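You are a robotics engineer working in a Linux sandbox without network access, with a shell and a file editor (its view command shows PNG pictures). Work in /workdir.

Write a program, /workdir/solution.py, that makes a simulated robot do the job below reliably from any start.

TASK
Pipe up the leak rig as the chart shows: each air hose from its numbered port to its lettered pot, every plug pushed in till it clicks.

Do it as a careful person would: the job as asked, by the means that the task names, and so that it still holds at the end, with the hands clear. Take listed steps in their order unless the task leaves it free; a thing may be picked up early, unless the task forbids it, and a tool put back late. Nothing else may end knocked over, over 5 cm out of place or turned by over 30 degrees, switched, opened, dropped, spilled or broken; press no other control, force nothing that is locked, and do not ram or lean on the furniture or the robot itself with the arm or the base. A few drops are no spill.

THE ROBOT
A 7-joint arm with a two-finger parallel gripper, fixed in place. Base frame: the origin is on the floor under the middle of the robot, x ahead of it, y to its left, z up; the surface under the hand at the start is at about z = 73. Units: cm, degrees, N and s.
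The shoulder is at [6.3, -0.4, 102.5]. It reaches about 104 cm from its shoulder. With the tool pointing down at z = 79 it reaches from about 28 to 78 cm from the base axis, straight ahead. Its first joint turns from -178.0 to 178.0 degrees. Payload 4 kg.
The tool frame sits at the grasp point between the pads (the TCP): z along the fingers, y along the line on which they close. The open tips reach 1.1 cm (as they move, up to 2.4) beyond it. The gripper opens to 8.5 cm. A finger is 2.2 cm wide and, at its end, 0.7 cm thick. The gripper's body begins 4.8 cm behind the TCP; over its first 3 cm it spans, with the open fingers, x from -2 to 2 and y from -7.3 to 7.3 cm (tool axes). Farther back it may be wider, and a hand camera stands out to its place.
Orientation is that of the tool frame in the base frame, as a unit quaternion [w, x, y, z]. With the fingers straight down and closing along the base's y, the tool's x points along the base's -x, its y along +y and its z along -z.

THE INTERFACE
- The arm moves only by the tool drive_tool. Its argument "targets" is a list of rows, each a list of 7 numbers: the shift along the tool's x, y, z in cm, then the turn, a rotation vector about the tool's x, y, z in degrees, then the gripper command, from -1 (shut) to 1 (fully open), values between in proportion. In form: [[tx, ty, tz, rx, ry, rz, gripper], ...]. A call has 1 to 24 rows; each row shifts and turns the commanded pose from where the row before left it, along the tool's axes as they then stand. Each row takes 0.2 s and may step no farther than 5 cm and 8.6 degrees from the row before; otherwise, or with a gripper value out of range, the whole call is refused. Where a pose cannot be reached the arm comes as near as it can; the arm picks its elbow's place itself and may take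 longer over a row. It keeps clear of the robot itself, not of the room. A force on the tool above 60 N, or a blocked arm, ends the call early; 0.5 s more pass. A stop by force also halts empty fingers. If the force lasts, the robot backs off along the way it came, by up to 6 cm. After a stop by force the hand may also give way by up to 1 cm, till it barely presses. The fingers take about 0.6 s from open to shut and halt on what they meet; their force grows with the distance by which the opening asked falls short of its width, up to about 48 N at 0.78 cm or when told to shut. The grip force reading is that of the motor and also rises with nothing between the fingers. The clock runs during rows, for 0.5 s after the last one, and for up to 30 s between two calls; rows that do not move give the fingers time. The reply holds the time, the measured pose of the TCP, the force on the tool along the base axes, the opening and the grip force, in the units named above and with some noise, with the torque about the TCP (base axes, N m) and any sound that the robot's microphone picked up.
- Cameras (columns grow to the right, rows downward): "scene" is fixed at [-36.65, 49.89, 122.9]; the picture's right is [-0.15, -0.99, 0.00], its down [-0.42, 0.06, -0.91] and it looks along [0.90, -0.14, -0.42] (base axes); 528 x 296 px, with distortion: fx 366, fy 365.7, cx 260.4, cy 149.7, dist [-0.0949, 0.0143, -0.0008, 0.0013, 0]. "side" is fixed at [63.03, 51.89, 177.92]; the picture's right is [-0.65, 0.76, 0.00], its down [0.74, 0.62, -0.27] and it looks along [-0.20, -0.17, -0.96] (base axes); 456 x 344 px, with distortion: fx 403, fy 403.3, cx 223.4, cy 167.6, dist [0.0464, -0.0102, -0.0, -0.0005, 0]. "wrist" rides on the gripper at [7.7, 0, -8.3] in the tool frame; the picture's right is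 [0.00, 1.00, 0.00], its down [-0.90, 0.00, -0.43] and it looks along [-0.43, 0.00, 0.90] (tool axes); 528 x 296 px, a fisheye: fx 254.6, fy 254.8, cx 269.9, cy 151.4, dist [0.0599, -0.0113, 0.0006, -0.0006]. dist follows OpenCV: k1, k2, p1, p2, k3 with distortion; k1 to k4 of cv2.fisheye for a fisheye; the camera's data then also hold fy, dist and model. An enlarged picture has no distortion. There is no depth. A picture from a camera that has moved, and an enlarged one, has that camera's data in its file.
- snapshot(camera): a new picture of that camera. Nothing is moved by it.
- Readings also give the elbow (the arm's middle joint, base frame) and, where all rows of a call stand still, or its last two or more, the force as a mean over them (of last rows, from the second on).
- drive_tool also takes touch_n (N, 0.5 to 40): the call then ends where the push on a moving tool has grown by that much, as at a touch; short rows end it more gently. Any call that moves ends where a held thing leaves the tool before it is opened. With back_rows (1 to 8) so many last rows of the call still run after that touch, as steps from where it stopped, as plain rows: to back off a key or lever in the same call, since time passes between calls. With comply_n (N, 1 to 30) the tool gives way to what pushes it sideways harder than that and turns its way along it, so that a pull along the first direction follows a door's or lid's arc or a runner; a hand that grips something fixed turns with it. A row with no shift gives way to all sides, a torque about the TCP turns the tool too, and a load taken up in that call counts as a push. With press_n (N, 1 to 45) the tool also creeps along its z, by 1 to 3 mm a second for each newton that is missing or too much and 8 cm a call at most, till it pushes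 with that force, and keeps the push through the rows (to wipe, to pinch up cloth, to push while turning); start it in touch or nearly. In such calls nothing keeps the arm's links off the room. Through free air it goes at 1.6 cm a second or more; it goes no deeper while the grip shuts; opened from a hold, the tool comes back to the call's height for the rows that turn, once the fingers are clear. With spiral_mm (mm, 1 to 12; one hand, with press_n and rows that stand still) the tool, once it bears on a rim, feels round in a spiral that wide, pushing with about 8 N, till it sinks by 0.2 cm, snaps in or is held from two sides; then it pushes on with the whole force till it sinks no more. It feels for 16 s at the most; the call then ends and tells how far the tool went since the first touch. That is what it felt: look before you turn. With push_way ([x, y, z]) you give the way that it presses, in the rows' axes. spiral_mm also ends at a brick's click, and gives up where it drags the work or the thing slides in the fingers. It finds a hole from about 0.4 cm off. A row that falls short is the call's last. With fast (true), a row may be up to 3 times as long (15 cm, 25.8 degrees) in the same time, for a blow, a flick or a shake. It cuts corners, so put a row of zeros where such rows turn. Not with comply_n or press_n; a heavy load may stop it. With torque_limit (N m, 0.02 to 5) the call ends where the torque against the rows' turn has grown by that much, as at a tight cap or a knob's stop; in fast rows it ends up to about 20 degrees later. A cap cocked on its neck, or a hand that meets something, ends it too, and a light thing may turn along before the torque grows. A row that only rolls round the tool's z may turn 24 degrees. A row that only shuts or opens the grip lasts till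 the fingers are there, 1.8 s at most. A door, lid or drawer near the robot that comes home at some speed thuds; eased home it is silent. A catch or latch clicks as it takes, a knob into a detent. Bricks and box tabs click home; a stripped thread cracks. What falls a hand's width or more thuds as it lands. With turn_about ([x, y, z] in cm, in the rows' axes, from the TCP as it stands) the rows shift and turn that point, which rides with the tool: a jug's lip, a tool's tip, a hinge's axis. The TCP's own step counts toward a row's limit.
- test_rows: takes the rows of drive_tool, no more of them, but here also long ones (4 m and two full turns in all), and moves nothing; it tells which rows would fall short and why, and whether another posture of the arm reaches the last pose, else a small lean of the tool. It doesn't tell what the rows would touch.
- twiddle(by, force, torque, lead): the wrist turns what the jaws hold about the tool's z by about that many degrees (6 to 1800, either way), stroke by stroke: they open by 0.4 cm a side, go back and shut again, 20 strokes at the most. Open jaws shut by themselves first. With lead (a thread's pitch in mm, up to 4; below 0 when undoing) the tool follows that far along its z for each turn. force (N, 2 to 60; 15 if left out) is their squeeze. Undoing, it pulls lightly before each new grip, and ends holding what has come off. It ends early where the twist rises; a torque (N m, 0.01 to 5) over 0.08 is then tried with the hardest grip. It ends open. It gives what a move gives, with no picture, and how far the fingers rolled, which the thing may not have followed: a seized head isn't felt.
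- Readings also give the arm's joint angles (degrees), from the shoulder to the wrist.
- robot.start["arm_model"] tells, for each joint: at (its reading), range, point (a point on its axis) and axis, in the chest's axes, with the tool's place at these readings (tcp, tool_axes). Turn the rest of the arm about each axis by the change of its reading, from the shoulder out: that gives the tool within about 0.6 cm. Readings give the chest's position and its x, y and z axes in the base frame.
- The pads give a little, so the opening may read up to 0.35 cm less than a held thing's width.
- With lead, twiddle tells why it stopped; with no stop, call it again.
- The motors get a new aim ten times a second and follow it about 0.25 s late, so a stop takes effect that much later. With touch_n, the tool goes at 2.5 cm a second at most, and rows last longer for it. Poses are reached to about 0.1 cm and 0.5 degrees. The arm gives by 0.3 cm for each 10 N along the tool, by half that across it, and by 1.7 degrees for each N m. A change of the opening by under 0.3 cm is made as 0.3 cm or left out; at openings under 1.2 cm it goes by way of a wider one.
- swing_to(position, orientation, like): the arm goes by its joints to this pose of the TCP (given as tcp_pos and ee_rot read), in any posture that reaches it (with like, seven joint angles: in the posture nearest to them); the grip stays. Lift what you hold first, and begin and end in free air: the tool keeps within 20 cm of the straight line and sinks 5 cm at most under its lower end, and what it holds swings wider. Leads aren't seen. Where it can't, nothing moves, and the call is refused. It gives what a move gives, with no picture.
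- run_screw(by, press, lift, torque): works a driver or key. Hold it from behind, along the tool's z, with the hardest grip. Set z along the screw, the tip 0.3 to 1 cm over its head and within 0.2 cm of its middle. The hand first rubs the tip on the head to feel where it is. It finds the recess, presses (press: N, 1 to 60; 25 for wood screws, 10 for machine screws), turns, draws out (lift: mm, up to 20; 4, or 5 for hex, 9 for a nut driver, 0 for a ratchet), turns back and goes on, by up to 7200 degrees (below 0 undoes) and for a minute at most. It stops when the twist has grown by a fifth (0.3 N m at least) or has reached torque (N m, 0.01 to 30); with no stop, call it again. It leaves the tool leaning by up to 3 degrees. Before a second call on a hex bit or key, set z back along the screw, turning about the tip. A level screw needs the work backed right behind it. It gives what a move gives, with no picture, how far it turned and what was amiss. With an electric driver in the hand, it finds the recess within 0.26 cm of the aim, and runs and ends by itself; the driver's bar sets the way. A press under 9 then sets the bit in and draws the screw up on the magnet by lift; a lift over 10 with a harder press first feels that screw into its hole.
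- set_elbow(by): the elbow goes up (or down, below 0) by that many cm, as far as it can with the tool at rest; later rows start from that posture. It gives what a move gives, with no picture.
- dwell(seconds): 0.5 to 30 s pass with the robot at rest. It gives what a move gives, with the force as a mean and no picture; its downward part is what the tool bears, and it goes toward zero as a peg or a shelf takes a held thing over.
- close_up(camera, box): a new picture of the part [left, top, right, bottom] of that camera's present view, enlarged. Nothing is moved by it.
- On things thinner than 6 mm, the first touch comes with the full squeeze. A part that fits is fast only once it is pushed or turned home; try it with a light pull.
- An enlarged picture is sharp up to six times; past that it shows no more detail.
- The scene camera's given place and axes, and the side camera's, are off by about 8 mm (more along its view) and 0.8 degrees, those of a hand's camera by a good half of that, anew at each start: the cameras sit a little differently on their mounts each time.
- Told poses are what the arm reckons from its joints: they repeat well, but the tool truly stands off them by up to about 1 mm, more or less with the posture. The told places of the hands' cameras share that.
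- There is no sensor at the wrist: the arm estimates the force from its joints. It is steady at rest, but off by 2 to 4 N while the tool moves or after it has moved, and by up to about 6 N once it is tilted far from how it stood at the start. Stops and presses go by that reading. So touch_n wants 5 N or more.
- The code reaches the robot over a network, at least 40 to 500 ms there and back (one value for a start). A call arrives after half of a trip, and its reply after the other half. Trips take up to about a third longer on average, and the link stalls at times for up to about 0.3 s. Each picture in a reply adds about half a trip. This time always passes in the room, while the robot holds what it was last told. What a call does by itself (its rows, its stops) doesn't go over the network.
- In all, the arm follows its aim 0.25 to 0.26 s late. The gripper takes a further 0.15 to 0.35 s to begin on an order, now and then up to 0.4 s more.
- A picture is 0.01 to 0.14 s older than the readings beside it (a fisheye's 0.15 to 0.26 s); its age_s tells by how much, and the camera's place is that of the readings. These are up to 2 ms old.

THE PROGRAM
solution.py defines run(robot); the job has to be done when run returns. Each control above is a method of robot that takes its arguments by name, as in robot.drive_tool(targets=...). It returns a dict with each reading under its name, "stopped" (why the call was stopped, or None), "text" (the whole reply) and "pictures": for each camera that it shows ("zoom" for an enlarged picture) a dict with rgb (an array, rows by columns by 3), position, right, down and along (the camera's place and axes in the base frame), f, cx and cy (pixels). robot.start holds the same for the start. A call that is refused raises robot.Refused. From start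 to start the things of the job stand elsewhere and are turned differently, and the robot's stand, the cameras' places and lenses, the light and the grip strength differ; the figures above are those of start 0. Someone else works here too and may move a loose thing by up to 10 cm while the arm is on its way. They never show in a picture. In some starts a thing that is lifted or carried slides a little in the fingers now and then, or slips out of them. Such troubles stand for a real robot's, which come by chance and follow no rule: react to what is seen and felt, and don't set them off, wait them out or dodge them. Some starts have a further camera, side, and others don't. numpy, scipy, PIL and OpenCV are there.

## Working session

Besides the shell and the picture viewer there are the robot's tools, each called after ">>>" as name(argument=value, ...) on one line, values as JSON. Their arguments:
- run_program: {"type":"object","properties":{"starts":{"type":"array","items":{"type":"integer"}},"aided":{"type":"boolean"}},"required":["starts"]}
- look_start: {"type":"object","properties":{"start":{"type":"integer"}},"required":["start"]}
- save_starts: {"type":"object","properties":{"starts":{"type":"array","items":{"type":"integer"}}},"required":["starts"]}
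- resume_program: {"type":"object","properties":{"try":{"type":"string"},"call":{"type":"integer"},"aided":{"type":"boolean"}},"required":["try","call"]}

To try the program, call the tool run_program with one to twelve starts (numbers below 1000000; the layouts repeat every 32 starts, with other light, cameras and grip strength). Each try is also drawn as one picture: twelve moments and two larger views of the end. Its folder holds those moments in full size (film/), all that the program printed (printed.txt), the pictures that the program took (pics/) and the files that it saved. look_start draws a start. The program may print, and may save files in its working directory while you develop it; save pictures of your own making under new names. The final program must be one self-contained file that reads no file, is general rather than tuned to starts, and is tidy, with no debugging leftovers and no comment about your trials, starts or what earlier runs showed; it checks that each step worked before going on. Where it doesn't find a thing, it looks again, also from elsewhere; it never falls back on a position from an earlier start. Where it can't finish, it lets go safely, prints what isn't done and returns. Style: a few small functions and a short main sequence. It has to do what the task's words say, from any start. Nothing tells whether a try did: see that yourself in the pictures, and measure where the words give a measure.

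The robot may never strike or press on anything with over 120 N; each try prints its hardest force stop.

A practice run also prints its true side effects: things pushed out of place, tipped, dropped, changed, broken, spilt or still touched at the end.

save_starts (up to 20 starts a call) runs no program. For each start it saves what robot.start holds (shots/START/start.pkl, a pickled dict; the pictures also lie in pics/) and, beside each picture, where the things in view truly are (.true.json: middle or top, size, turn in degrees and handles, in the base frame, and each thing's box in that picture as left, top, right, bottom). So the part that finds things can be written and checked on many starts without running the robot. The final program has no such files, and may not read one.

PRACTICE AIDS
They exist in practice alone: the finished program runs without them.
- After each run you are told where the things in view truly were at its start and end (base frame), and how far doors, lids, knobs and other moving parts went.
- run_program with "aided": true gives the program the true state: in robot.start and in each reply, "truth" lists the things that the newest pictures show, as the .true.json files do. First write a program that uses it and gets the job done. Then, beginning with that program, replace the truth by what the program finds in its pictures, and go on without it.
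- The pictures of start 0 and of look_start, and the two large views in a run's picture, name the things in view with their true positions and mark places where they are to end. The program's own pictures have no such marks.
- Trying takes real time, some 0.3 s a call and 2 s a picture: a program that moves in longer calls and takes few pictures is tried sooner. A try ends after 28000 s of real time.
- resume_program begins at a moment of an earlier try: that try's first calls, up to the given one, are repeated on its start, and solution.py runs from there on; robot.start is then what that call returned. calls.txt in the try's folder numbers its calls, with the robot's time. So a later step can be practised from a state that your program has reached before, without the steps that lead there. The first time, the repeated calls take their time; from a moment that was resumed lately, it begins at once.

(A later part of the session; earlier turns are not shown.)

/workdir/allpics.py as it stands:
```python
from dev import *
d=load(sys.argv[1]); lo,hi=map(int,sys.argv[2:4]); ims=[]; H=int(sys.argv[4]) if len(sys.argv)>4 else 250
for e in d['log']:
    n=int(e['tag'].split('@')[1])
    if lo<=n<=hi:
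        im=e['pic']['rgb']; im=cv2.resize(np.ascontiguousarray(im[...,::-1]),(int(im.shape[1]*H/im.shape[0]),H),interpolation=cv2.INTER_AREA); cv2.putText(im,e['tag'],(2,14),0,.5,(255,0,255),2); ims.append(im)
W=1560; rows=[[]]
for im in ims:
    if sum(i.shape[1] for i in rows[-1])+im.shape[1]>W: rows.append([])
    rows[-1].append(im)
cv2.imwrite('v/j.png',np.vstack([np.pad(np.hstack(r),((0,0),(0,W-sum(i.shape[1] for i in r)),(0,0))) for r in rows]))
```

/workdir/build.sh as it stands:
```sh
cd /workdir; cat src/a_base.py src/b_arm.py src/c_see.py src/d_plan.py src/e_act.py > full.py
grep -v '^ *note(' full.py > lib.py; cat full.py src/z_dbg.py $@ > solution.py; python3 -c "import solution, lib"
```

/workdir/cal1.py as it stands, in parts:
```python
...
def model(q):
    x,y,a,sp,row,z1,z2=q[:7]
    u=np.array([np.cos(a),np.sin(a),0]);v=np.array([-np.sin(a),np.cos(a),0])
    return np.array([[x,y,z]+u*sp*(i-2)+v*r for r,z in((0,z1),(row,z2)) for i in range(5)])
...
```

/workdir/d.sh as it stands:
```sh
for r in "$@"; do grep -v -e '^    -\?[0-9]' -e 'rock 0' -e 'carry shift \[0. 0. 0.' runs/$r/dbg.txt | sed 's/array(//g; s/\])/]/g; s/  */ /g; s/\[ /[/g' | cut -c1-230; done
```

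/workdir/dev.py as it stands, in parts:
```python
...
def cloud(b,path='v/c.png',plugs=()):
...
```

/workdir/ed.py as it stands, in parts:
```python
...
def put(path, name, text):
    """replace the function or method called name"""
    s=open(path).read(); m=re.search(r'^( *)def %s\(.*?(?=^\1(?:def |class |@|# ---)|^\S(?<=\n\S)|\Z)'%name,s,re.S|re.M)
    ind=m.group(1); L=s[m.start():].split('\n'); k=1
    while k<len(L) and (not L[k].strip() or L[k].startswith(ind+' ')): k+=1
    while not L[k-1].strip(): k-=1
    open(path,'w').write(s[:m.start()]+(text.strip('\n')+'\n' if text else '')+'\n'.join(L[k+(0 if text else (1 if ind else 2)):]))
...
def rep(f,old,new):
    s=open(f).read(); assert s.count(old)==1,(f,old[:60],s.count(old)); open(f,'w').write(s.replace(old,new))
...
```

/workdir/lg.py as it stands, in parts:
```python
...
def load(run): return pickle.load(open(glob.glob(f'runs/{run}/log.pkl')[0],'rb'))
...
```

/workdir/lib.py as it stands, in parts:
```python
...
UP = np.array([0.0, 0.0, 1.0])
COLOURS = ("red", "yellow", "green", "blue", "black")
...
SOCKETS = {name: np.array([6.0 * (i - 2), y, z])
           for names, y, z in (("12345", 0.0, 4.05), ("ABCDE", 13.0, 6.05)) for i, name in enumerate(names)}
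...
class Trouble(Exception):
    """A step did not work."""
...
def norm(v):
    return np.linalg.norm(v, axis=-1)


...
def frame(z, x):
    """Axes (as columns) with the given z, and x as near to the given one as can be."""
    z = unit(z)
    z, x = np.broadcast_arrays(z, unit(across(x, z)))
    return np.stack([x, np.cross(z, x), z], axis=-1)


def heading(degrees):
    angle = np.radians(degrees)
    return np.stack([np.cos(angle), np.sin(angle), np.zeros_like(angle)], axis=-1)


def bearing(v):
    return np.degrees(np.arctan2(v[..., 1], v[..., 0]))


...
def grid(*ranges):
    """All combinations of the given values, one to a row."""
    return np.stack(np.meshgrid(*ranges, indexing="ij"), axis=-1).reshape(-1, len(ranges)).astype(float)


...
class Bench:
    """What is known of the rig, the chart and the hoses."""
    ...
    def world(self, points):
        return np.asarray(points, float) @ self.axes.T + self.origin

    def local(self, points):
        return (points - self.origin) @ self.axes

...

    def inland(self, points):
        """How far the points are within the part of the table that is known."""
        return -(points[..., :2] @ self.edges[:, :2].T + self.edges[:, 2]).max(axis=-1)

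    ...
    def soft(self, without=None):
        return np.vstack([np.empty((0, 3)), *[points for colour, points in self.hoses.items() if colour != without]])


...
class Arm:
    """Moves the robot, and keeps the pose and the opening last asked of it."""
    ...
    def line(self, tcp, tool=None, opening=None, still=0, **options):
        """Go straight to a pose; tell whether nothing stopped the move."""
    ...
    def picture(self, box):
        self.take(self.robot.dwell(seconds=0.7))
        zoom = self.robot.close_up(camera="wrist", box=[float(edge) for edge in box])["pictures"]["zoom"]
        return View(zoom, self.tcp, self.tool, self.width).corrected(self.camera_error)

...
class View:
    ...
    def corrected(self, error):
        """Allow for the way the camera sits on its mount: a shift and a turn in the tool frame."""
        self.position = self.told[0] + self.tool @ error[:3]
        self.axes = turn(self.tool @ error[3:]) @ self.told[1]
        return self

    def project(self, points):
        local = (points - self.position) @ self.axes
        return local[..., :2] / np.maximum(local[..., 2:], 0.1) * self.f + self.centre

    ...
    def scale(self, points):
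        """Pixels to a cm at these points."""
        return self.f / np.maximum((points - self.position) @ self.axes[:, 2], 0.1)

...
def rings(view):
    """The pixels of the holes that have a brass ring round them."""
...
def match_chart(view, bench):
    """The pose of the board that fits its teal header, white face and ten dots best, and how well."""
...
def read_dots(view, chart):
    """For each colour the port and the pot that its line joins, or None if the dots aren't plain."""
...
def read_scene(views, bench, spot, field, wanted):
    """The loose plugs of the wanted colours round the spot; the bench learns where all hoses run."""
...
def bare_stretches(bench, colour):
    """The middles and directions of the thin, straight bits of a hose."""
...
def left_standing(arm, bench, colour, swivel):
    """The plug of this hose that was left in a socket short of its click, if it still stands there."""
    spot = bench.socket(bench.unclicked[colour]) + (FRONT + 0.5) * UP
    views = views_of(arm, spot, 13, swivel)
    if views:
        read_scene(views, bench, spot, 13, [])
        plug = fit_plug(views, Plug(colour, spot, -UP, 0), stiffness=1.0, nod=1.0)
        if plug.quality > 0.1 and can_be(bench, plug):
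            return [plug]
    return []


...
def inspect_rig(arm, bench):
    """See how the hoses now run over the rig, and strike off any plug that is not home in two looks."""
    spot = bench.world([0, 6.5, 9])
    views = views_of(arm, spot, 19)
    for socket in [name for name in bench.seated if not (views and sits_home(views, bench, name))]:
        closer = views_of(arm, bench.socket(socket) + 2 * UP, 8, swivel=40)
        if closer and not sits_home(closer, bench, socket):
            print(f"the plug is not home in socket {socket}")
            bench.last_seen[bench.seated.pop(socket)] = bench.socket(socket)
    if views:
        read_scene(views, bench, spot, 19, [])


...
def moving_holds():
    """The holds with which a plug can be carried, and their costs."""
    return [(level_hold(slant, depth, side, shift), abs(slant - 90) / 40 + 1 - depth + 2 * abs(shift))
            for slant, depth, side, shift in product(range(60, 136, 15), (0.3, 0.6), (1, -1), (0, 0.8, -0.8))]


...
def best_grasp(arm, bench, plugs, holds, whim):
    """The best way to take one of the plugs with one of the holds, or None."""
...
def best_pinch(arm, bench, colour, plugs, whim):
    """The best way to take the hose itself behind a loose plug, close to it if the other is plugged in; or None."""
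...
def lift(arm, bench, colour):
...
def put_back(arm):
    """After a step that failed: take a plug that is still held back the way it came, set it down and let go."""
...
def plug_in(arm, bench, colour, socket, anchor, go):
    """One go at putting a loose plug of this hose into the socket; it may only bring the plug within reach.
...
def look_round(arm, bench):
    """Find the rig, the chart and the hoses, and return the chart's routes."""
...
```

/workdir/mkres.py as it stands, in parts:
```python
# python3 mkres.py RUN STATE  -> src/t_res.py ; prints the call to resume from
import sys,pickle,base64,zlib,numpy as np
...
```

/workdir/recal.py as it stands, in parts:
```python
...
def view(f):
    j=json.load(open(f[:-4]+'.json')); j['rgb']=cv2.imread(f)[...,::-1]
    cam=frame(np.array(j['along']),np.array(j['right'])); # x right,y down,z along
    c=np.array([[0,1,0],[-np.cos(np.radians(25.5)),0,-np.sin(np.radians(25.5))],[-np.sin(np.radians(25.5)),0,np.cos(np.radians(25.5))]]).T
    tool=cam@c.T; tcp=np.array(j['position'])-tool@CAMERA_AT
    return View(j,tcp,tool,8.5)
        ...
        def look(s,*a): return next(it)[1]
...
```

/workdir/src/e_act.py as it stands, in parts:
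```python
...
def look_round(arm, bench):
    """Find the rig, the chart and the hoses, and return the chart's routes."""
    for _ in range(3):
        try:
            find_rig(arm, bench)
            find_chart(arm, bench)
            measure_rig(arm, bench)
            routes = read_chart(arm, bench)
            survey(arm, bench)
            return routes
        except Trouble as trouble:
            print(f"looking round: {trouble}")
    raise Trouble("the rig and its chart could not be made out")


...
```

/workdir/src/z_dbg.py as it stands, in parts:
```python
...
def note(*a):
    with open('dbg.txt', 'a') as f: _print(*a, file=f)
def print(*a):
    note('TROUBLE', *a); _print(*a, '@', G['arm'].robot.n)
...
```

```bash
cd /workdir && cat > recal4.py <<'E'
from recal import *
import pickle
D=pickle.load(open('cal.pkl','rb')); model=np.array(list(SOCKETS.values()))
def truth(o):
    R=frame(UP,heading(-45.)); u=o@R; u=np.array([np.round((u[0]+1)/5)*5-1,np.round((u[1]-1.03)/5)*5+1.03,73.05]); return model@R.T+R@u
def group(S):
    G={}
    for i,k,v,s,h in S: G.setdefault(i,[v,[],[]]); G[i][1].append(s); G[i][2].append(h)
    return [(v,np.array(s),np.array(h)) for v,s,h in G.values()]
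def fit(o,a,S,prior=np.full(6,.02),shared=0.,fs=.03):
    G=group(S)
    def errors(x):
        rows=[]
        for v,s,h in G:
            p=model[s]@frame(UP,heading(x[3])).T+x[:3]
            r=(v.corrected(x[4:]).project(p)-h)/v.scale(p)[:,None]
            rows.append(r-shared*np.median(r,axis=0))
        return np.append(np.vstack(rows),x[4:]*prior)
    return least_squares(errors,[*o,bearing(a[:,0]),*np.zeros(6)],loss='soft_l1',f_scale=fs)
def score(name,kinds=('m',),show=False,f=fit,**kw):
    E=[];A=[]
    for run,(o,a,S) in D.items():
        r=f(o,a,[s for s in S if s[1] in kinds],**kw); x=r.x; P=model@frame(UP,heading(x[3])).T+x[:3]; d=P-truth(x[:3])
        E.append([norm(d[:,:2]).max(),norm(d[:,:2].mean(0)),d[:,2].mean()]); A.append(x[3]+45)
        if show: print(run,x,np.array(E[-1]),'%.3f'%np.median(abs(r.fun)))
    E,A=np.array(E),np.array(A)
    print(f'{name:34s} yaw rms {np.sqrt((A**2).mean()):.2f} max {abs(A).max():.2f} | worst socket rms {np.sqrt((E[:,0]**2).mean()):.3f} max {E[:,0].max():.2f} | centre rms {np.sqrt((E[:,1]**2).mean()):.3f} | z sd {E[:,2].std():.3f} mean {E[:,2].mean():.3f}')
if __name__=='__main__':
    score('now')
    score('prior .1',prior=np.full(6,.1))
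    score('prior .3',prior=np.full(6,.3),fs=.1)
    score('shared .8',shared=.8)
    score('shared .8 prior .05',shared=.8,prior=np.full(6,.05))
    score('all',('m','pre','post'))
    score('all shared .8',('m','pre','post'),shared=.8,prior=np.full(6,.03))
    score('m+post',('m','post'))
    score('m+post shared .8',('m','post'),shared=.8,prior=np.full(6,.03))
E
time python3 recal4.py
```

```text
now                                yaw rms 0.55 max 2.21 | worst socket rms 0.227 max 0.59 | centre rms 0.124 | z sd 0.041 mean 0.023
prior .1                           yaw rms 0.44 max 1.62 | worst socket rms 0.204 max 0.44 | centre rms 0.124 | z sd 0.041 mean 0.023
prior .3                           yaw rms 0.31 max 0.64 | worst socket rms 0.180 max 0.33 | centre rms 0.125 | z sd 0.043 mean 0.025
shared .8                          yaw rms 0.14 max 0.38 | worst socket rms 0.147 max 0.32 | centre rms 0.121 | z sd 0.045 mean 0.022
shared .8 prior .05                yaw rms 0.14 max 0.37 | worst socket rms 0.148 max 0.34 | centre rms 0.121 | z sd 0.044 mean 0.022
all                                yaw rms 0.06 max 0.16 | worst socket rms 0.137 max 0.32 | centre rms 0.127 | z sd 0.038 mean 0.022
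all shared .8                      yaw rms 0.06 max 0.17 | worst socket rms 0.134 max 0.29 | centre rms 0.124 | z sd 0.044 mean 0.021
m+post                             yaw rms 0.05 max 0.13 | worst socket rms 0.134 max 0.30 | centre rms 0.125 | z sd 0.041 mean 0.023
m+post shared .8                   yaw rms 0.05 max 0.15 | worst socket rms 0.130 max 0.27 | centre rms 0.122 | z sd 0.045 mean 0.022
real	1m22.475s
user	1m22.470s
sys	0m0.052s
```

```bash
cd /workdir && python3 - <<'E'
import cv2,numpy as np
R='runs/049_start5138/pics/'
a=[cv2.resize(cv2.imread(R+f'{n}_zoom.png')[150:380,150:380],(500,500),interpolation=cv2.INTER_CUBIC) for n in (565,570,575)]
b=[cv2.resize(cv2.imread(R+f'{n}_zoom.png'),(500,500)) for n in (741,764,770)]
cv2.imwrite('v/j.png',np.vstack([np.hstack(a),np.hstack(b)]))
E
```

```text
(no output)
```

View /workdir/v/j.png

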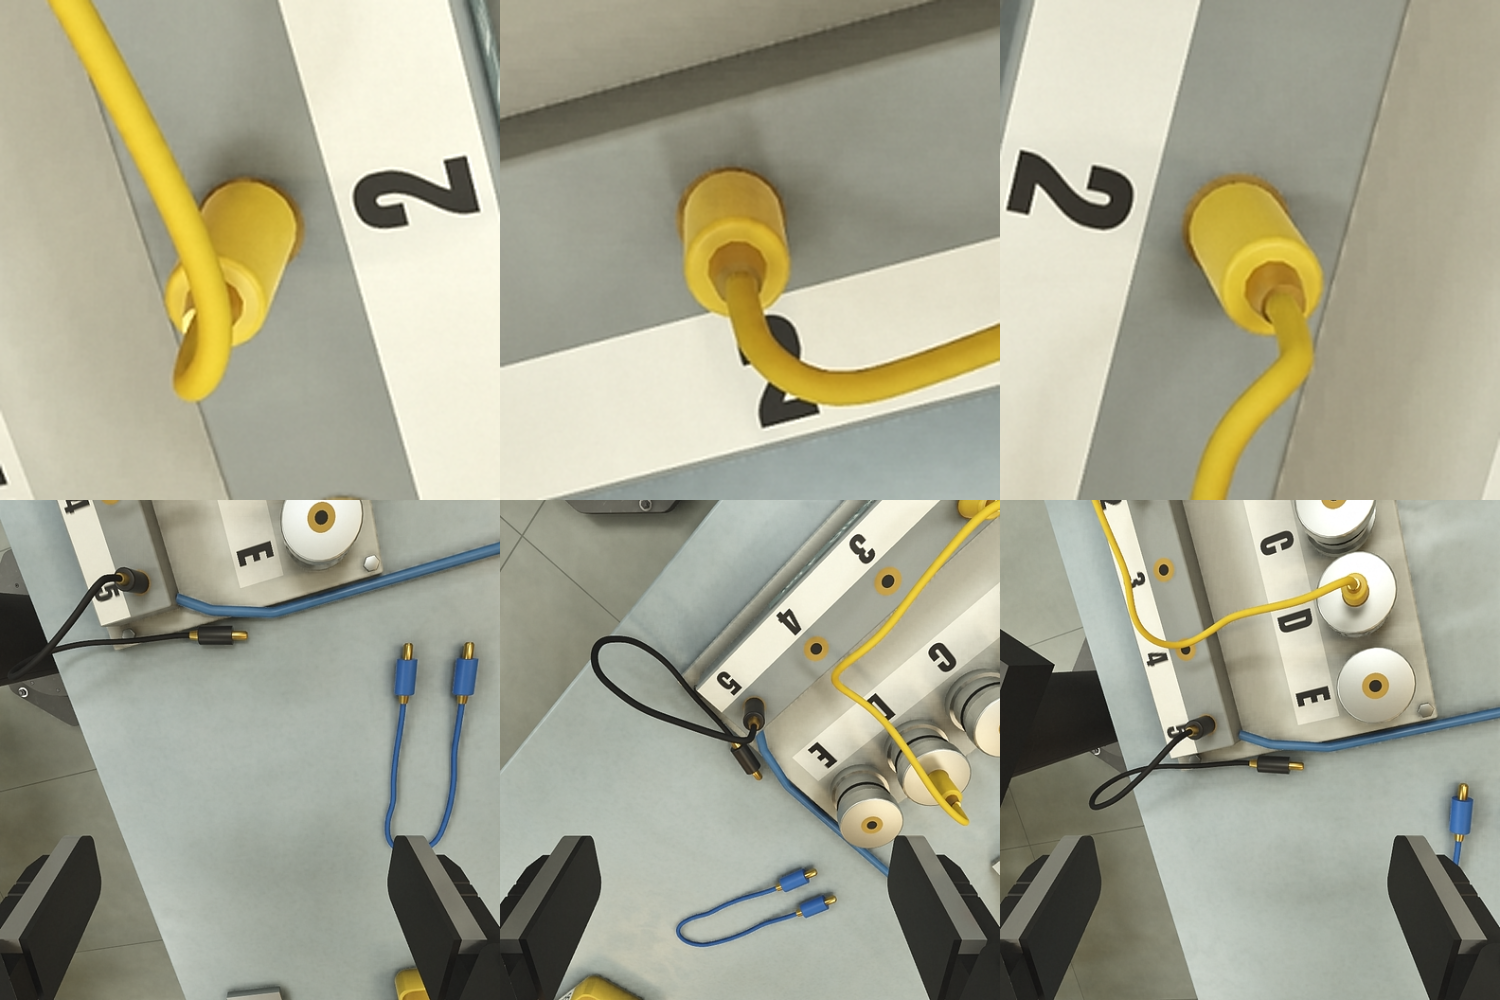

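>>> save_starts(starts=[5123,5138])

```text
shots/5123: start.pkl, pics/000_scene.true.json, pics/000_wrist.true.json, pics/000_side.true.json
shots/5138: start.pkl, pics/000_scene.true.json, pics/000_wrist.true.json, pics/000_side.true.json
```

```bash
cd /workdir && cat > blk2.py <<'E'
from recal import *
import pickle,recal4,dev
def setup(run,start,seated,good=True):
    o,a,S=recal4.D[run]
    r=recal4.fit(o,a,[s for s in S if s[1] in (('m','post') if good else ('m',))],**(dict(shared=.8,prior=np.full(6,.03)) if good else {})); x=r.x
    b=Bench(73.); b.origin,b.axes,b.found=x[:3],frame(UP,heading(x[3])),True
    class R: Refused=KeyError
    R.start=pickle.load(open(f'shots/{start}/start.pkl','rb')); arm=Arm(R,b); arm.camera_error=x[4:]
    V=lambda n: view(f'runs/{run}/pics/{n:03d}_zoom.png').corrected(x[4:])
    return arm,b,V
if __name__=='__main__':
  for good in (False,True):
    arm,b,V=setup('049_start5138',5138,{},good); print('err',arm.camera_error)
    b.chart=match_chart(V(69),b)[0]
    for ns,side in (((74,79,82),-1),((89,94,97),1)): read_scene([V(n) for n in ns],b,b.world([side*29,7,0]),22,[])
    low=b.soft()[b.soft()[:,2]<b.origin[2]+1]; lying=low[cKDTree(low).query_ball_point(low,1.0,return_length=True)>4]
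    b.edges=ConvexHull(np.vstack([b.world(grid((-15.7,15.7),(-4.9,16.9),(0,))),b.chart[0],lying])[:,:2]).equations
    b.seated={'D':'yellow','5':'black'}; b.handled={'yellow','black'}; b.hoses.pop('yellow'); b.hoses.pop('black')
    for ns in ((735,738,741),(749,753,756),(764,767,770)):
        vs=[V(n) for n in ns]; spot=b.world([16,2,2]); P=read_scene(vs,b,spot,18,['black'])
        print([(b.local(p.centre),p.axis@b.axes,round(p.quality,2)) for p in P])
        f=best_grasp(arm,b,P,moving_holds(),np.zeros(3)); d=best_pinch(arm,b,'black',P,np.zeros(3))
        print(' fetch',f and f.cost,'drag',d and d.cost,'stretches',b.local(bare_stretches(b,'black')[:,0]).round(1).tolist())
    dev.cloud(b,plugs=P)
E
python3 blk2.py
```

```text
err [ 0.44  0.35 -0.42  1.15  0.46 -1.52]
[(array([16.82,  2.94,  0.62]), array([ 0.26,  0.96, -0.04]), np.float64(0.6))]
 fetch None drag 8.2807466997541 stretches [[14.5, -8.3, 1.8], [14.7, -6.9, 1.6], [14.1, -5.1, 8.9], [13.5, -4.0, 9.1], [12.6, -1.9, 9.1], [16.8, -6.0, 11.0], [17.2, -5.3, 11.8], [16.0, -2.4, 4.8], [17.8, -4.3, 12.9]]
[(array([16.76,  3.35,  0.7 ]), array([ 0.28,  0.96, -0.05]), np.float64(0.67))]
 fetch None drag None stretches [[14.5, -8.6, 2.8], [14.6, -7.3, 1.9], [13.2, -4.5, 7.6], [14.7, -5.8, 9.2], [15.5, -5.4, 6.3], [13.7, -3.8, 9.2], [15.5, -4.7, 4.9]]
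[(array([16.74,  3.35,  0.74]), array([ 0.27,  0.96, -0.08]), np.float64(0.7))]
 fetch None drag None stretches [[15.7, -10.7, 5.8], [15.7, -10.0, 7.2], [14.4, -8.9, 2.8], [15.7, -9.1, 7.9], [14.5, -7.9, 2.2], [15.5, -7.9, 8.5], [14.7, -6.4, 1.7], [15.1, -6.7, 8.9], [14.3, -5.0, 9.3], [13.3, -3.2, 6.6], [13.5, -3.3, 9.2], [15.4, 1.5, 4.2]]
err [ 0.38  0.49 -0.38  0.34  0.48  0.66]
[(array([16.97,  3.99,  0.73]), array([ 0.27,  0.96, -0.04]), np.float64(0.6))]
 fetch None drag 7.434493558332416 stretches [[14.7, -7.4, 2.3], [14.9, -6.1, 1.8], [13.9, -3.4, 9.1], [17.1, -4.9, 11.3], [17.6, -3.9, 12.3], [16.2, -1.3, 4.7], [18.1, -3.0, 13.3]]
[(array([16.96,  3.94,  0.76]), array([ 0.28,  0.96, -0.05]), np.float64(0.67))]
 fetch None drag None stretches [[14.7, -8.1, 2.7], [14.8, -6.7, 2.1], [14.8, -4.8, 9.2], [15.5, -5.2, 7.8], [15.8, -4.2, 5.5], [13.6, -2.6, 9.2]]
[(array([16.93,  3.97,  0.8 ]), array([ 0.28,  0.96, -0.08]), np.float64(0.68))]
 fetch None drag None stretches [[16.6, -10.8, 2.4], [15.9, -9.5, 7.2], [14.6, -8.3, 2.8], [15.8, -8.3, 8.1], [14.7, -7.2, 2.2], [15.6, -7.1, 8.5], [15.2, -5.9, 8.9], [14.5, -4.4, 9.1], [13.4, -2.6, 7.7], [13.8, -2.8, 9.3], [15.5, 2.0, 4.5]]
```

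```bash
cd /workdir && cat ed.py && grep -n "note(" src/c_see.py src/e_act.py | cut -c1-200 && python3 - <<'E'
from recal4 import *
for name,kinds,kw in (('now',('m',),{}),('.8/.03',('m','post'),dict(shared=.8,prior=np.full(6,.03))),('.6/.03',('m','post'),dict(shared=.6,prior=np.full(6,.03)))):
    X=np.array([fit(o,a,[s for s in S if s[1] in kinds],**kw).x for o,a,S in D.values()])
    C=np.array([(model@frame(UP,heading(x[3])).T+x[:3]-truth(x[:3])).mean(0) for x in X])
    print(name,'sd',X[:,4:].std(0),'mean',X[:,4:].mean(0),'centre mean',C.mean(0),'sd',C.std(0))
E
```

```text
import re
def sub(path, old, new, count=1):
    s=open(path).read(); assert old in s,(path,old); open(path,'w').write(s.replace(old,new,count))
def put(path, name, text):
    """replace the function or method called name"""
    s=open(path).read(); m=re.search(r'^( *)def %s\(.*?(?=^\1(?:def |class |@|# ---)|^\S(?<=\n\S)|\Z)'%name,s,re.S|re.M)
    ind=m.group(1); L=s[m.start():].split('\n'); k=1
    while k<len(L) and (not L[k].strip() or L[k].startswith(ind+' ')): k+=1
    while not L[k-1].strip(): k-=1
    open(path,'w').write(s[:m.start()]+(text.strip('\n')+'\n' if text else '')+'\n'.join(L[k+(0 if text else (1 if ind else 2)):]))
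A,B,C,D,Ee=('src/a_base.py','src/b_arm.py','src/c_see.py','src/d_plan.py','src/e_act.py')
def rep(f,old,new):
    s=open(f).read(); assert s.count(old)==1,(f,old[:60],s.count(old)); open(f,'w').write(s.replace(old,new))
def between(f,a,b,new):
    s=open(f).read(); i=s.index(a); j=s.index(b,i) if b else len(s); open(f,'w').write(s[:i]+new+s[j:])
src/c_see.py:161:    note("rig", fit.x.round(3), len(sightings), np.median(np.abs(fit.fun)), np.abs(fit.fun).max())
src/c_see.py:443:        note("  standing", (plug.centre - spot) @ bench.axes, plug.axis @ bench.axes, plug.quality.round(2))
src/c_see.py:485:    note("  home", socket, (seen.centre - home.centre) @ bench.axes, seen.axis @ bench.axes, seen.quality.round(2))
src/e_act.py:18:    note("  look", (seen.centre - plug.centre) @ arm.tool, (seen.axis - plug.axis) @ arm.tool, seen.quality.round(2), true_offset(seen))
src/e_act.py:30:    note("  short", (arm.tcp - tcp) @ tool, arm.force)
src/e_act.py:161:    note("  lay at", bench.local(spots[i]), axes[i] @ bench.axes, costs[i], goal)
src/e_act.py:176:        note("   ", depth.round(2), force.round(1), arm.heard, arm.width)
src/e_act.py:189:            note("   circle")
src/e_act.py:221:            note("   rock", angle)
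src/e_act.py:234:    note("   play", np.ptp(reached).round(2))
src/e_act.py:295:    note("  fetch", show(fetch), "drag", show(drag))
src/e_act.py:318:    note(colour, socket, [(bench.local(p.centre), p.axis @ bench.axes, p.quality.round(2)) for p in plugs], show(grasp))
src/e_act.py:327:    note("  lean", insertion.lean @ bench.axes, "far end", bench.local(far_end), "aside", (insertion.target - bench.socket(socket)) @ bench.axes[:, 1], insertion.q.round(), insertion.
now sd [0.33 0.27 0.48 0.35 0.26 0.51] mean [-0.02  0.02  0.02  0.07 -0.04 -0.13] centre mean [-0.03 -0.02  0.02] sd [0.08 0.09 0.04]
.8/.03 sd [0.32 0.28 0.49 0.25 0.24 0.36] mean [-0.02  0.02  0.02  0.01 -0.04 -0.01] centre mean [-0.03 -0.01  0.02] sd [0.08 0.09 0.04]
.6/.03 sd [0.32 0.28 0.49 0.25 0.24 0.36] mean [-0.02  0.02  0.02  0.01 -0.04 -0.01] centre mean [-0.03 -0.02  0.02] sd [0.08 0.09 0.04]
```

```bash
cd /workdir && cp -r src old/src_049 && python3 - <<'E'
from ed import *
put(C,'measure_rig','''
def sighted(view, bench):
    """The sockets, by their index, whose rings show about where they should, and the pixels of their holes."""
    sockets, holes = bench.world(list(SOCKETS.values())), rings(view)
    misses = norm(view.project(sockets) - holes[:, None]) / view.scale(sockets)
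    near = misses.min(axis=1) < 2.2
    return misses.argmin(axis=1)[near], holes[near]


def measure_rig(arm, bench):
    """Fit the rig's pose, and the camera's error, to the rings seen from several sides.

    The looks at the rig's ends tell its turn from the camera's roll."""
    looks = ((0, 0, 0.1, 34, 90), (-16, 0, 0.1, 40, 90), (16, 0, 0.1, 40, 90), (0, 0.5, 0.1, 32, 0),
             (0, 0, 0.6, 30, 90), (0, -0.5, 0.1, 32, 180), (0, 0, 0, 28, 220), (0, 0, 0.3, 38, -30),
             (0, 0, -0.2, 28, 10))
    views = [arm.look(bench.world([aim, 6.5, 5]), bench.axes @ [x, y, -1], distance, 17 + abs(aim) / 2,
                      roll + bearing(bench.axes[:, 0])) for aim, x, y, distance, roll in looks]
    sightings = [(view, *seen) for view in views if view and len((seen := sighted(view, bench))[0])]
    model = np.array(list(SOCKETS.values()))
    if any(sum(i in sockets for _, sockets, _ in sightings) < 2 for i in range(len(model))):
        raise Trouble("not all of the rig's sockets were seen")

    def errors(x):
        rows = []
        for view, sockets, holes in sightings:
            points = model[sockets] @ frame(UP, heading(x[3])).T + x[:3]
            misses = (view.corrected(x[4:]).project(points) - holes) / view.scale(points)[:, None]
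            rows.append(misses - 0.8 * np.median(misses, axis=0))   # a shift of a whole view is mostly the arm's
        return np.append(np.vstack(rows), x[4:] * 0.03)
    fit = least_squares(errors, [*bench.origin, bearing(bench.axes[:, 0]), *np.zeros(6)], loss="soft_l1", f_scale=0.03)
    bench.origin, bench.axes, arm.camera_error = fit.x[:3], frame(UP, heading(fit.x[3])), fit.x[4:]
    note("rig", fit.x.round(3), [len(s[1]) for s in sightings], np.median(np.abs(fit.fun)), np.abs(fit.fun).max())
    if np.median(np.abs(fit.fun)) > 0.06:
        raise Trouble("the sockets seen don't fit the rig")
''')
E
sed -n '/^def lift/,/^def pick/p;/^def connect/,$p' src/e_act.py; grep -n "unclicked" src/*_*.py | grep -v t_res | cut -c1-170
```

```text
def lift(arm, bench, colour):
    if not arm.line(arm.chain.within_reach(arm.tcp + 4 * way_up(arm.tool), arm.tool), arm.tool, touch_n=30):
        raise Trouble("the hose could not be lifted")
    bench.hoses.pop(colour, None)
    bench.unclicked.pop(colour, None)
    bench.handled.add(colour)
    arm.trail = [arm.q]


def pick(arm, bench, grasp):
def connect(arm, bench, colour, sockets, goes):
    """Plug in both ends of a hose, with that many goes at each, and look the rig over."""
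    for socket, other in (sockets, sockets[::-1]):
        for go in goes:
            if socket in bench.seated:
                break
            try:
                plug_in(arm, bench, colour, socket, other if other in bench.seated else None, go)
            except (Trouble, arm.robot.Refused) as trouble:
                print(f"{colour} hose, socket {socket}: {trouble}")
                put_back(arm)
            if colour not in bench.last_seen:
                return
    inspect_rig(arm, bench)


def look_round(arm, bench):
    """Find the rig, the chart and the hoses, and return the chart's routes."""
    for _ in range(3):
        try:
            find_rig(arm, bench)
            find_chart(arm, bench)
            measure_rig(arm, bench)
            routes = read_chart(arm, bench)
            survey(arm, bench)
            return routes
        except Trouble as trouble:
            print(f"looking round: {trouble}")
    raise Trouble("the rig and its chart could not be made out")


def run(robot):
    bench = Bench(table=73.0)
    arm = Arm(robot, bench)
    try:
        hoses = hose_order(look_round(arm, bench))
        for goes, (colour, sockets) in product((range(8), range(8, 12), range(12, 15)), hoses):
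            if not all(socket in bench.seated for socket in sockets):
                connect(arm, bench, colour, sockets, goes)
    except (Trouble, robot.Refused) as trouble:
        print(f"stopped: {trouble}")
        put_back(arm)
    missing = [socket for socket in SOCKETS if socket not in bench.seated]
    print(f"not done: no plug is home in {', '.join(missing)}" if missing else "all ten plugs are home")
src/a_base.py:233:        self.unclicked = {}     # colour -> the socket in which a plug of it was left short of its click
src/c_see.py:447:    spot = bench.socket(bench.unclicked[colour]) + (FRONT + 0.5) * UP
src/c_see.py:470:    plugs = colour in bench.unclicked and (left_standing(arm, bench, colour, swivel)
src/c_see.py:474:    bench.unclicked.pop(colour, None)
src/e_act.py:57:    bench.unclicked.pop(colour, None)
src/e_act.py:262:    del bench.unclicked[colour]
src/e_act.py:273:    bench.unclicked[colour] = socket
src/e_act.py:319:    if grasp and bench.unclicked.get(colour) == socket and go % 2:
```

```bash
cd /workdir && python3 - <<'E'
from ed import *
rep(A,"# colour -> the socket in which a plug of it was left short of its click","# colour -> the socket in which a plug of it stands that does not count as home")
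rep(A,'''    def inland(self, points):''','''    def strike_off(self, socket):
        """Count the plug in this socket as loose again."""
        colour = self.seated.pop(socket)
        self.unclicked[colour], self.last_seen[colour] = socket, self.socket(socket)

    def inland(self, points):''')
rep(C,"            bench.last_seen[bench.seated.pop(socket)] = bench.socket(socket)\n","            bench.strike_off(socket)\n")
rep(C,'''"""The plug of this hose that was left in a socket short of its click, if it still stands there."""''','''"""The plug of this hose that was left in a socket but does not count as home, if it still stands there."""''')
rep(Ee,'''def lift(arm, bench, colour):
''','''def lift(arm, bench, colour):
    """Raise what is held a little, after a firm pull if it stands in a socket."""
    if colour in bench.unclicked:
        arm.line(arm.tcp + 2.5 * UP, arm.tool, touch_n=40)
''')
put(Ee,'connect','''
def fill(arm, bench, colour, socket, other, goes):
    """Have these goes at getting a plug of the hose into the socket, as long as the hose is found."""
    for go in goes:
        if socket in bench.seated:
            return
        try:
            plug_in(arm, bench, colour, socket, other if other in bench.seated else None, go)
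        except (Trouble, arm.robot.Refused) as trouble:
            print(f"{colour} hose, socket {socket}: {trouble}")
            put_back(arm)
        if colour not in bench.last_seen:
            return


def connect(arm, bench, colour, sockets, rounds):
    """Plug in both ends of a hose and look the rig over.

    If one end will not go in, the next round pulls the other out again and lays the hose afresh."""
    lone = []
    for goes in rounds:
        if all(socket in bench.seated for socket in sockets):
            return
        if len(lone) == 1 and lone[0] in bench.seated and colour not in bench.unclicked:
            bench.strike_off(lone[0])
        for socket, other in (sockets, sockets[::-1]):
            fill(arm, bench, colour, socket, other, goes)
        lone = [socket for socket in sockets if socket in bench.seated]
        inspect_rig(arm, bench)
''')
rep(Ee,'''        for goes, (colour, sockets) in product((range(8), range(8, 12), range(12, 15)), hoses):
            if not all(socket in bench.seated for socket in sockets):
                connect(arm, bench, colour, sockets, goes)
''','''        for rounds in ((range(8), range(2, 9)), (range(8, 12), range(12, 17))):
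            for colour, sockets in hoses:
                connect(arm, bench, colour, sockets, rounds)
''')
E
cat > mkres2.py <<'E'
from blk2 import *
import base64,zlib
out={}
for start,chart,surv,seated,colour,sockets,last in ((5138,69,((74,79,82),(89,94,97)),{'D':'yellow','2':'yellow','5':'black'},'black',['5','C'],[17,4,.7]),(5123,None,None,{'D':'yellow','2':'yellow','5':'black','C':'black','1':'red','B':'red','A':'green'},'green',['A','3'],[-15,19,.7])):
    run=f'049_start{start}'; arm,b,V=setup(run,start,{})
    if chart is None:
        N=[n for n,_ in views(run)]; k=N.index(69); chart=N[k+1]; surv=(N[k+2:k+5],N[k+5:k+8]); print(chart,surv)
    b.chart,sc=match_chart(V(chart),b); routes=read_dots(V(chart),b.chart); print(sc,routes)
    for ns,side in zip(surv,(-1,1)): b.last_seen.update({p.colour:p.centre for p in read_scene([V(n) for n in ns],b,b.world([side*29,7,0]),22,COLOURS)})
    low=b.soft()[b.soft()[:,2]<b.origin[2]+1]; lying=low[cKDTree(low).query_ball_point(low,1.0,return_length=True)>4]
    b.edges=ConvexHull(np.vstack([b.world(grid((-15.7,15.7),(-4.9,16.9),(0,))),b.chart[0],lying])[:,:2]).equations
    b.seated=seated; b.handled=set(seated.values())
    for c in b.handled: b.hoses.pop(c)
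    b.last_seen[colour]=b.world(last)
    st={k:v for k,v in arm.robot.start.items() if k!='truth'}; st['pictures']={k:dict(v,rgb=v['rgb'].shape) for k,v in st['pictures'].items()}
    out[start]=dict(bench=vars(b),err=arm.camera_error,start=st,routes=routes,call=0,job=(colour,sockets))
open('src/t_res.py','w').write('''ALL = pickle.loads(zlib.decompress(base64.b64decode(%r)))
_run2 = run
def _run(robot):
    bench = Bench(73.); arm = Arm(robot, bench); look_round(arm, bench); inspect_rig(arm, bench)
    colour, sockets = RESUME['job']
    connect(arm, bench, colour, sockets, (range(0), range(2, 7)))
    if colour == 'black': connect(arm, bench, 'yellow', ['D', '2'], (range(2, 5),))
def run(robot):
    global RESUME
    RESUME = ALL[5138 if robot.start['time'] < %s else 5123]
    _run2(robot)
'''%(base64.b64encode(zlib.compress(pickle.dumps(out))),'SPLIT'))
E
sh build.sh && python3 mkres2.py; sed -n '672,680p' runs/049_start5138/calls.txt; sed -n '760,768p' runs/049_start5123/calls.txt
```

```text
0.9977978 {'red': ['1', 'B'], 'yellow': ['2', 'D'], 'green': ['3', 'A'], 'blue': ['4', 'E'], 'black': ['5', 'C']}
74 ([78, 83, 86], [91, 96, 100])
0.9705619 {'red': ['1', 'B'], 'yellow': ['2', 'D'], 'green': ['3', 'A'], 'blue': ['4', 'E'], 'black': ['5', 'C']}
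672 1023.4 s drive_tool
673 1025.7 s drive_tool
674 1030.2 s drive_tool
675 1032.3 s drive_tool
676 1036.3 s swing_to
677 1040.0 s swing_to
678 1041.2 s dwell
679 1041.3 s close_up
680 1045.2 s swing_to
760 1390.5 s drive_tool
761 1393.0 s drive_tool
762 1397.7 s drive_tool
763 1399.9 s drive_tool
764 1403.6 s swing_to
765 1407.1 s swing_to
766 1410.7 s swing_to
767 1412.2 s dwell
768 1412.6 s close_up
```

```bash
cd /workdir && sed -i 's/< SPLIT/< 1200/' src/t_res.py && sh build.sh src/t_res.py
```

```text
(no output)
```

>>> resume_program(try="049_start5138", call=675, aided=false)

```text
start 5138: the program ran to its end; ended at 1861 s after 529 calls; force stops 0; side effects: none; picture: runs/051_start5138/film.png
truly, at the start (base frame, cm): air hose middle [4.6, 58.6, 73.3]; hose plug middle [9.0, 50.0, 73.7], turned 54.0 degrees; hose plug middle [12.3, 52.8, 73.7], turned 67.0 degrees; air hose middle [51.5, 10.3, 73.3]; hose plug middle [44.6, 17.2, 73.7], turned -160.0 degrees; hose plug middle [48.4, 19.5, 73.7], turned 65.0 degrees; air hose middle [11.7, 65.8, 73.3]; hose plug middle [14.7, 56.6, 73.7], turned 67.0 degrees; hose plug middle [18.5, 58.9, 73.7], turned 119.0 degrees; air hose middle [63.9, 25.4, 73.3]; hose plug middle [57.1, 32.4, 73.7], turned 159.0 degrees; hose plug middle [60.9, 34.7, 73.7], turned 43.0 degrees; air hose middle [15.1, 72.6, 73.3]; hose plug middle [21.8, 65.6, 73.7], turned 92.0 degrees; hose plug middle [24.2, 69.3, 73.7], turned 145.0 degrees
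truly, at the end (base frame, cm): air hose middle [4.6, 58.6, 73.3]; hose plug middle [9.0, 50.0, 73.7], turned 54.0 degrees; hose plug middle [12.3, 52.8, 73.7], turned 67.0 degrees; air hose middle [32.8, 37.7, 82.5]; hose plug middle [41.7, 41.7, 80.1], turned -40.0 degrees; hose plug middle [24.1, 41.0, 78.2], turned -108.0 degrees; air hose middle [11.7, 65.8, 73.3]; hose plug middle [14.7, 56.6, 73.7], turned 67.0 degrees; hose plug middle [18.5, 58.9, 73.7], turned 119.0 degrees; air hose middle [64.7, 25.8, 73.3]; hose plug middle [58.9, 33.2, 73.7], turned -164.0 degrees; hose plug middle [60.9, 34.7, 73.8], turned 158.0 degrees; air hose middle [35.4, 35.5, 84.2]; hose plug middle [37.5, 46.0, 80.1], turned 56.0 degrees; hose plug middle [36.8, 28.3, 78.1], turned 72.0 degrees; hose chart middle [44.2, 72.1, 86.3], turned -36.0 degrees
black hose, socket 5: the hose could not be lifted @ 50
black hose, socket 5: the plug did not click @ 88
black hose, socket 5: the plug did not get past the socket's mouth @ 238
black hose, socket C: the fingers closed to 0.0 cm instead of 0.44 @ 412
seated D25C goes 8 real 1970
```

```bash
cd /workdir && ls runs | tail -4 && sh d.sh 051_start5138 | grep -v -e '^tcp_pos' -e '^ee_rot' -e '^force' -e '^mean f' -e '^ft_t' -e '^grip_w' -e '^finger_f' | cut -c1-200 && python3 allpics.py 051_start5138 0 600 195
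```

```text
049_start5147
049_start5149
049_start5150
051_start5138
 home D [0.1 0.03 0.05] [-0.01 -0.03 -1. ] 0.85
 home 2 [0.2 0.11 -0.14] [-0.07 0. -1. ] 0.91
 home 5 [0.12 0.11 0.05] [0.01 -0. -1. ] 0.75
 home D [0.09 0.02 0.01] [-0.02 -0.01 -1. ] 0.84
 home 2 [0.19 0.1 -0.09] [-0.07 0. -1. ] 0.93
 home 5 [0.09 0.06 0.01] [0.01 -0.02 -1. ] 0.75
== state 0 call 23 t=1075 real=1117
 standing [-0.02 0.14 -0.46] [-0.02 -0. -1. ] 0.66
black 5 [([11.98, 0.14, 5.19], [-0.02, -0. , -1. ], 0.66)] (28, 3.4, -0.01, [-0.5, -0.9], 1.0, 3.1, [46., 46., -21., 98., 41., 63., 26.])
 fetch None drag None
 look [-0.01 0.14 -0.02] [-0.1 0.01 0.05] 1.0 []
 short [-0.01 -0.03 -0.02] [-0.2 1. -0.3]
 look [0.66 0.02 1.06] [-0.14 0. 0.06] 0.52 []
 !! drive_tool stopped in row 2: the force on the tool changed by as much as was asked; the commanded pose now lies on the row's line, as far along as the tool got @ 44
 short [-0.35 -0.06 -0.41] [-1.1 1.5 1.4]
 look [-0.54 -0.02 -0.72] [0.01 -0.05 -0.01] 0.69 []
 short [0.03 0.1 0.03] [-0.2 0.4 -1.8]
 !! drive_tool stopped in row 2: the force on the tool changed by as much as was asked; the commanded pose now lies on the row's line, as far along as the tool got @ 49
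 !! drive_tool stopped in row 2: the force on the tool changed by as much as was asked; the commanded pose now lies on the row's line, as far along as the tool got @ 50
TROUBLE black hose, socket 5: the hose could not be lifted
== state 1 call 55 t=1130 real=1178
 standing [-0. 0.21 -0.35] [-0.01 -0.06 -1. ] 0.61
black 5 [([12. , 0.21, 5.3 ], [-0.01, -0.06, -1. ], 0.61)] (35, 3.4, -0.06, [-0.6, -0.8], 1.0, 4.5, [51., 53., -19., 89., 40., 76., 26.])
 short [-0.04 0.04 0. ] [0.5 0.3 -0.6]
TROUBLE black hose, socket 5: the plug did not click
== state 2 call 93 t=1196 real=1231
 standing [0.03 -0.01 -0.43] [-0. -0.01 -1. ] 0.61
black 5 [([12.03, -0.01, 5.22], [-0. , -0.01, -1. ], 0.61)] (35, 3.4, -0.01, [-0.6, -0.8], 1.0, 7.9, [63., 49., 0., 92., 28., 66., 32.])
 fetch None drag None
 look [0.03 0.29 0.04] [-0.02 -0.01 0.01] 0.91 []
 short [-0. 0.02 -0.04] [0.2 2.2 -0.1]
 look [0.37 -0. 0.18] [-0.45 0.02 0.17] 0.56 []
 short [-0. -0.02 -0.05] [-0.1 0.3 -1.8]
 look [-0.49 0.05 -0.1 ] [-0. -0.13 -0.01] 0.22 []
 heard pop @ 125
 look [-0.32 0.1 -0.25] [0.03 -0.03 -0.02] 0.99 []
 lean [-0.09 1. 0. ] far end [33.24 5.74 0.75] aside 0.0 [45. 57. 0. 66. 3. 94. 4.] -0.2
 carry miss 0.6 room 3.1 mast 0.0 jump 8.0
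 look [0.01 0.06 0.04] [0.02 -0.03 -0.02] 0.5 []
 play 0.75
TROUBLE black hose, socket 5: the plug did not get past the socket's mouth
== state 3 call 263 t=1423 real=1530
 standing [0.03 0.17 -0.35] [-0.01 0.11 -0.99] 0.0
 standing [-0.04 0.28 -0.33] [-0.01 0.05 -1. ] 0.0
black 5 [([12.02, 0.25, 4.67], [-0.93, -0.37, 0.03], 0.8)] None
 fetch (-60, 3.4, -0.13, [-0.5, -0.9], 1.0, 10.4, [22., 46., 0., 98., -32., 59., -21.]) drag (90, 3.4, -0.47, [0., -1.], 0.6, 0.0, [6., 61., 0., 87., -39., 74., 119.])
 short [0. -0.06 0.04] [0. -1.3 1.8]
 lay at [21. 12. 0.75] [-0.82 0.57 0. ] 0.9691157979992208 [33.27 47.58 -0.01 83.72 0.01 48.69 66.72]
 carry miss 0.1 room 4.8 mast 0.0 jump 5.0
== state 4 call 327 t=1533 real=1639
black 5 [([35.54, 14.5 , 1.01], [0.65, 0.75, 0.13], 0.86), ([21.7 , 17.74, 0.92], [0.56, 0.79, 0.24], 0.85)] (42, 3.4, 0.11, [0.7, -0.7], 1.0, 3.7, [37., 59., 0., 118., -40., -53., 10.])
 fetch None drag None
 look [-0.07 -0.26 -0.15] [0.02 -0.02 -0.02] 0.99 []
 short [0.01 0.01 -0.01] [-0.7 0.8 -3.2]
 look [0.04 0.04 -0.06] [-0. -0. 0.] 0.7 []
 look [-0.02 0.13 0.03] [0. 0.01 -0. ] 0.98 []
 lean [0.82 -0.57 0. ] far end [33.81 2.92 0.75] aside 0.0 [10. 36. 0. 125. -70. 46. -28.] 1.8
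 carry miss 0.3 room 5.2 mast 0.0 jump 14.0
 look [-0.04 0.14 -0.04] [0. 0. -0.] 0.88 []
 heard snap @ 387
== state 5 call 394 t=1635 real=1754
black C [([17.08, 3.1 , 0.66], [-0.41, 0.91, 0.03], 0.62)] None
 fetch (60, 2.6, -0.13, [0., -1.], 0.8, 31.6, [14., 44., 0., 126., -97., 30., 147.]) drag (90, 2.6, -0.53, [0., -1.], 0.7, 6.2, [1., 47., 0., 125., -77., 48., 123.])
 short [-0.02 0.02 -0.01] [1. -0.6 -0.4]
TROUBLE black hose, socket C: the fingers closed to 0.0 cm instead of 0.44
== state 6 call 417 t=1682 real=1785
black C [([17.09, 3.12, 0.69], [-0.4 , 0.92, 0.07], 0.71)] None
 fetch (-60, 2.6, 0.13, [-0., -1.], 0.8, 26.3, [13., 45., 0., 127., 79., -32., 153.]) drag (110, 2.0, -0.25, [-0.3, -0.9], 1.0, 10.0, [17., 50., 0., 99., -28., 55., 0.])
 short [-0. 0.03 -0.01] [0.5 -2.2 1.7]
 lay at [27.86 2.12 0.75] [0.79 0.61 0. ] -0.45674484795390646 [17.42 50.9 0.02 78.93 -8.91 68.67 -20.3 ]
 carry miss 0.1 room 3.0 mast 0.0 jump 3.0
 !! drive_tool stopped in row 3: the force on the tool changed by as much as was asked; the commanded pose now lies on the row's line, as far along as the tool got @ 448
== state 7 call 453 t=1739 real=1849
black C [([17.21, -0.03, 0.68], [-0.49, 0.87, -0.05], 0.62)] (42, 2.0, -0.01, [0., -1.], 0.7, 35.3, [3., 52., 0., 137., 64., -48., 10.])
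 fetch (-60, 3.4, 0.13, [-0., -1.], 0.9, 32.8, [30., 43., 22., 126., -86., 42., -41.]) drag None
 look [0.19 -0.04 0.06] [-0. -0.01 0. ] 0.75 []
 short [-0.03 -0.01 -0. ] [0.6 -1.9 -1. ]
 look [0.08 0.01 -0.13] [-0. -0. 0.] 0.44 []
 look [0. 0.05 -0.06] [0. 0. -0.] 0.92 []
 lean [-1. 0.08 0. ] far end [12. -0. 4.05] aside 0.0 [75. 62. 0. 54. 33. 91. 48.] 2.6
 carry miss 0.5 room 2.3 mast 0.0 jump 15.0
 look [-0. 0.14 -0.17] [0.01 0.03 -0.01] 0.82 []
 heard snap @ 510
 home D [0.04 0. 0. ] [0.01 -0.02 -1. ] 0.89
 home 2 [0.19 0.07 -0.07] [-0.05 0.02 -1. ] 0.93
 home 5 [0.05 0.08 0.1 ] [0.02 -0.04 -1. ] 0.44
 home C [0.05 0.09 0.03] [-0.03 0.03 -1. ] 0.47
```

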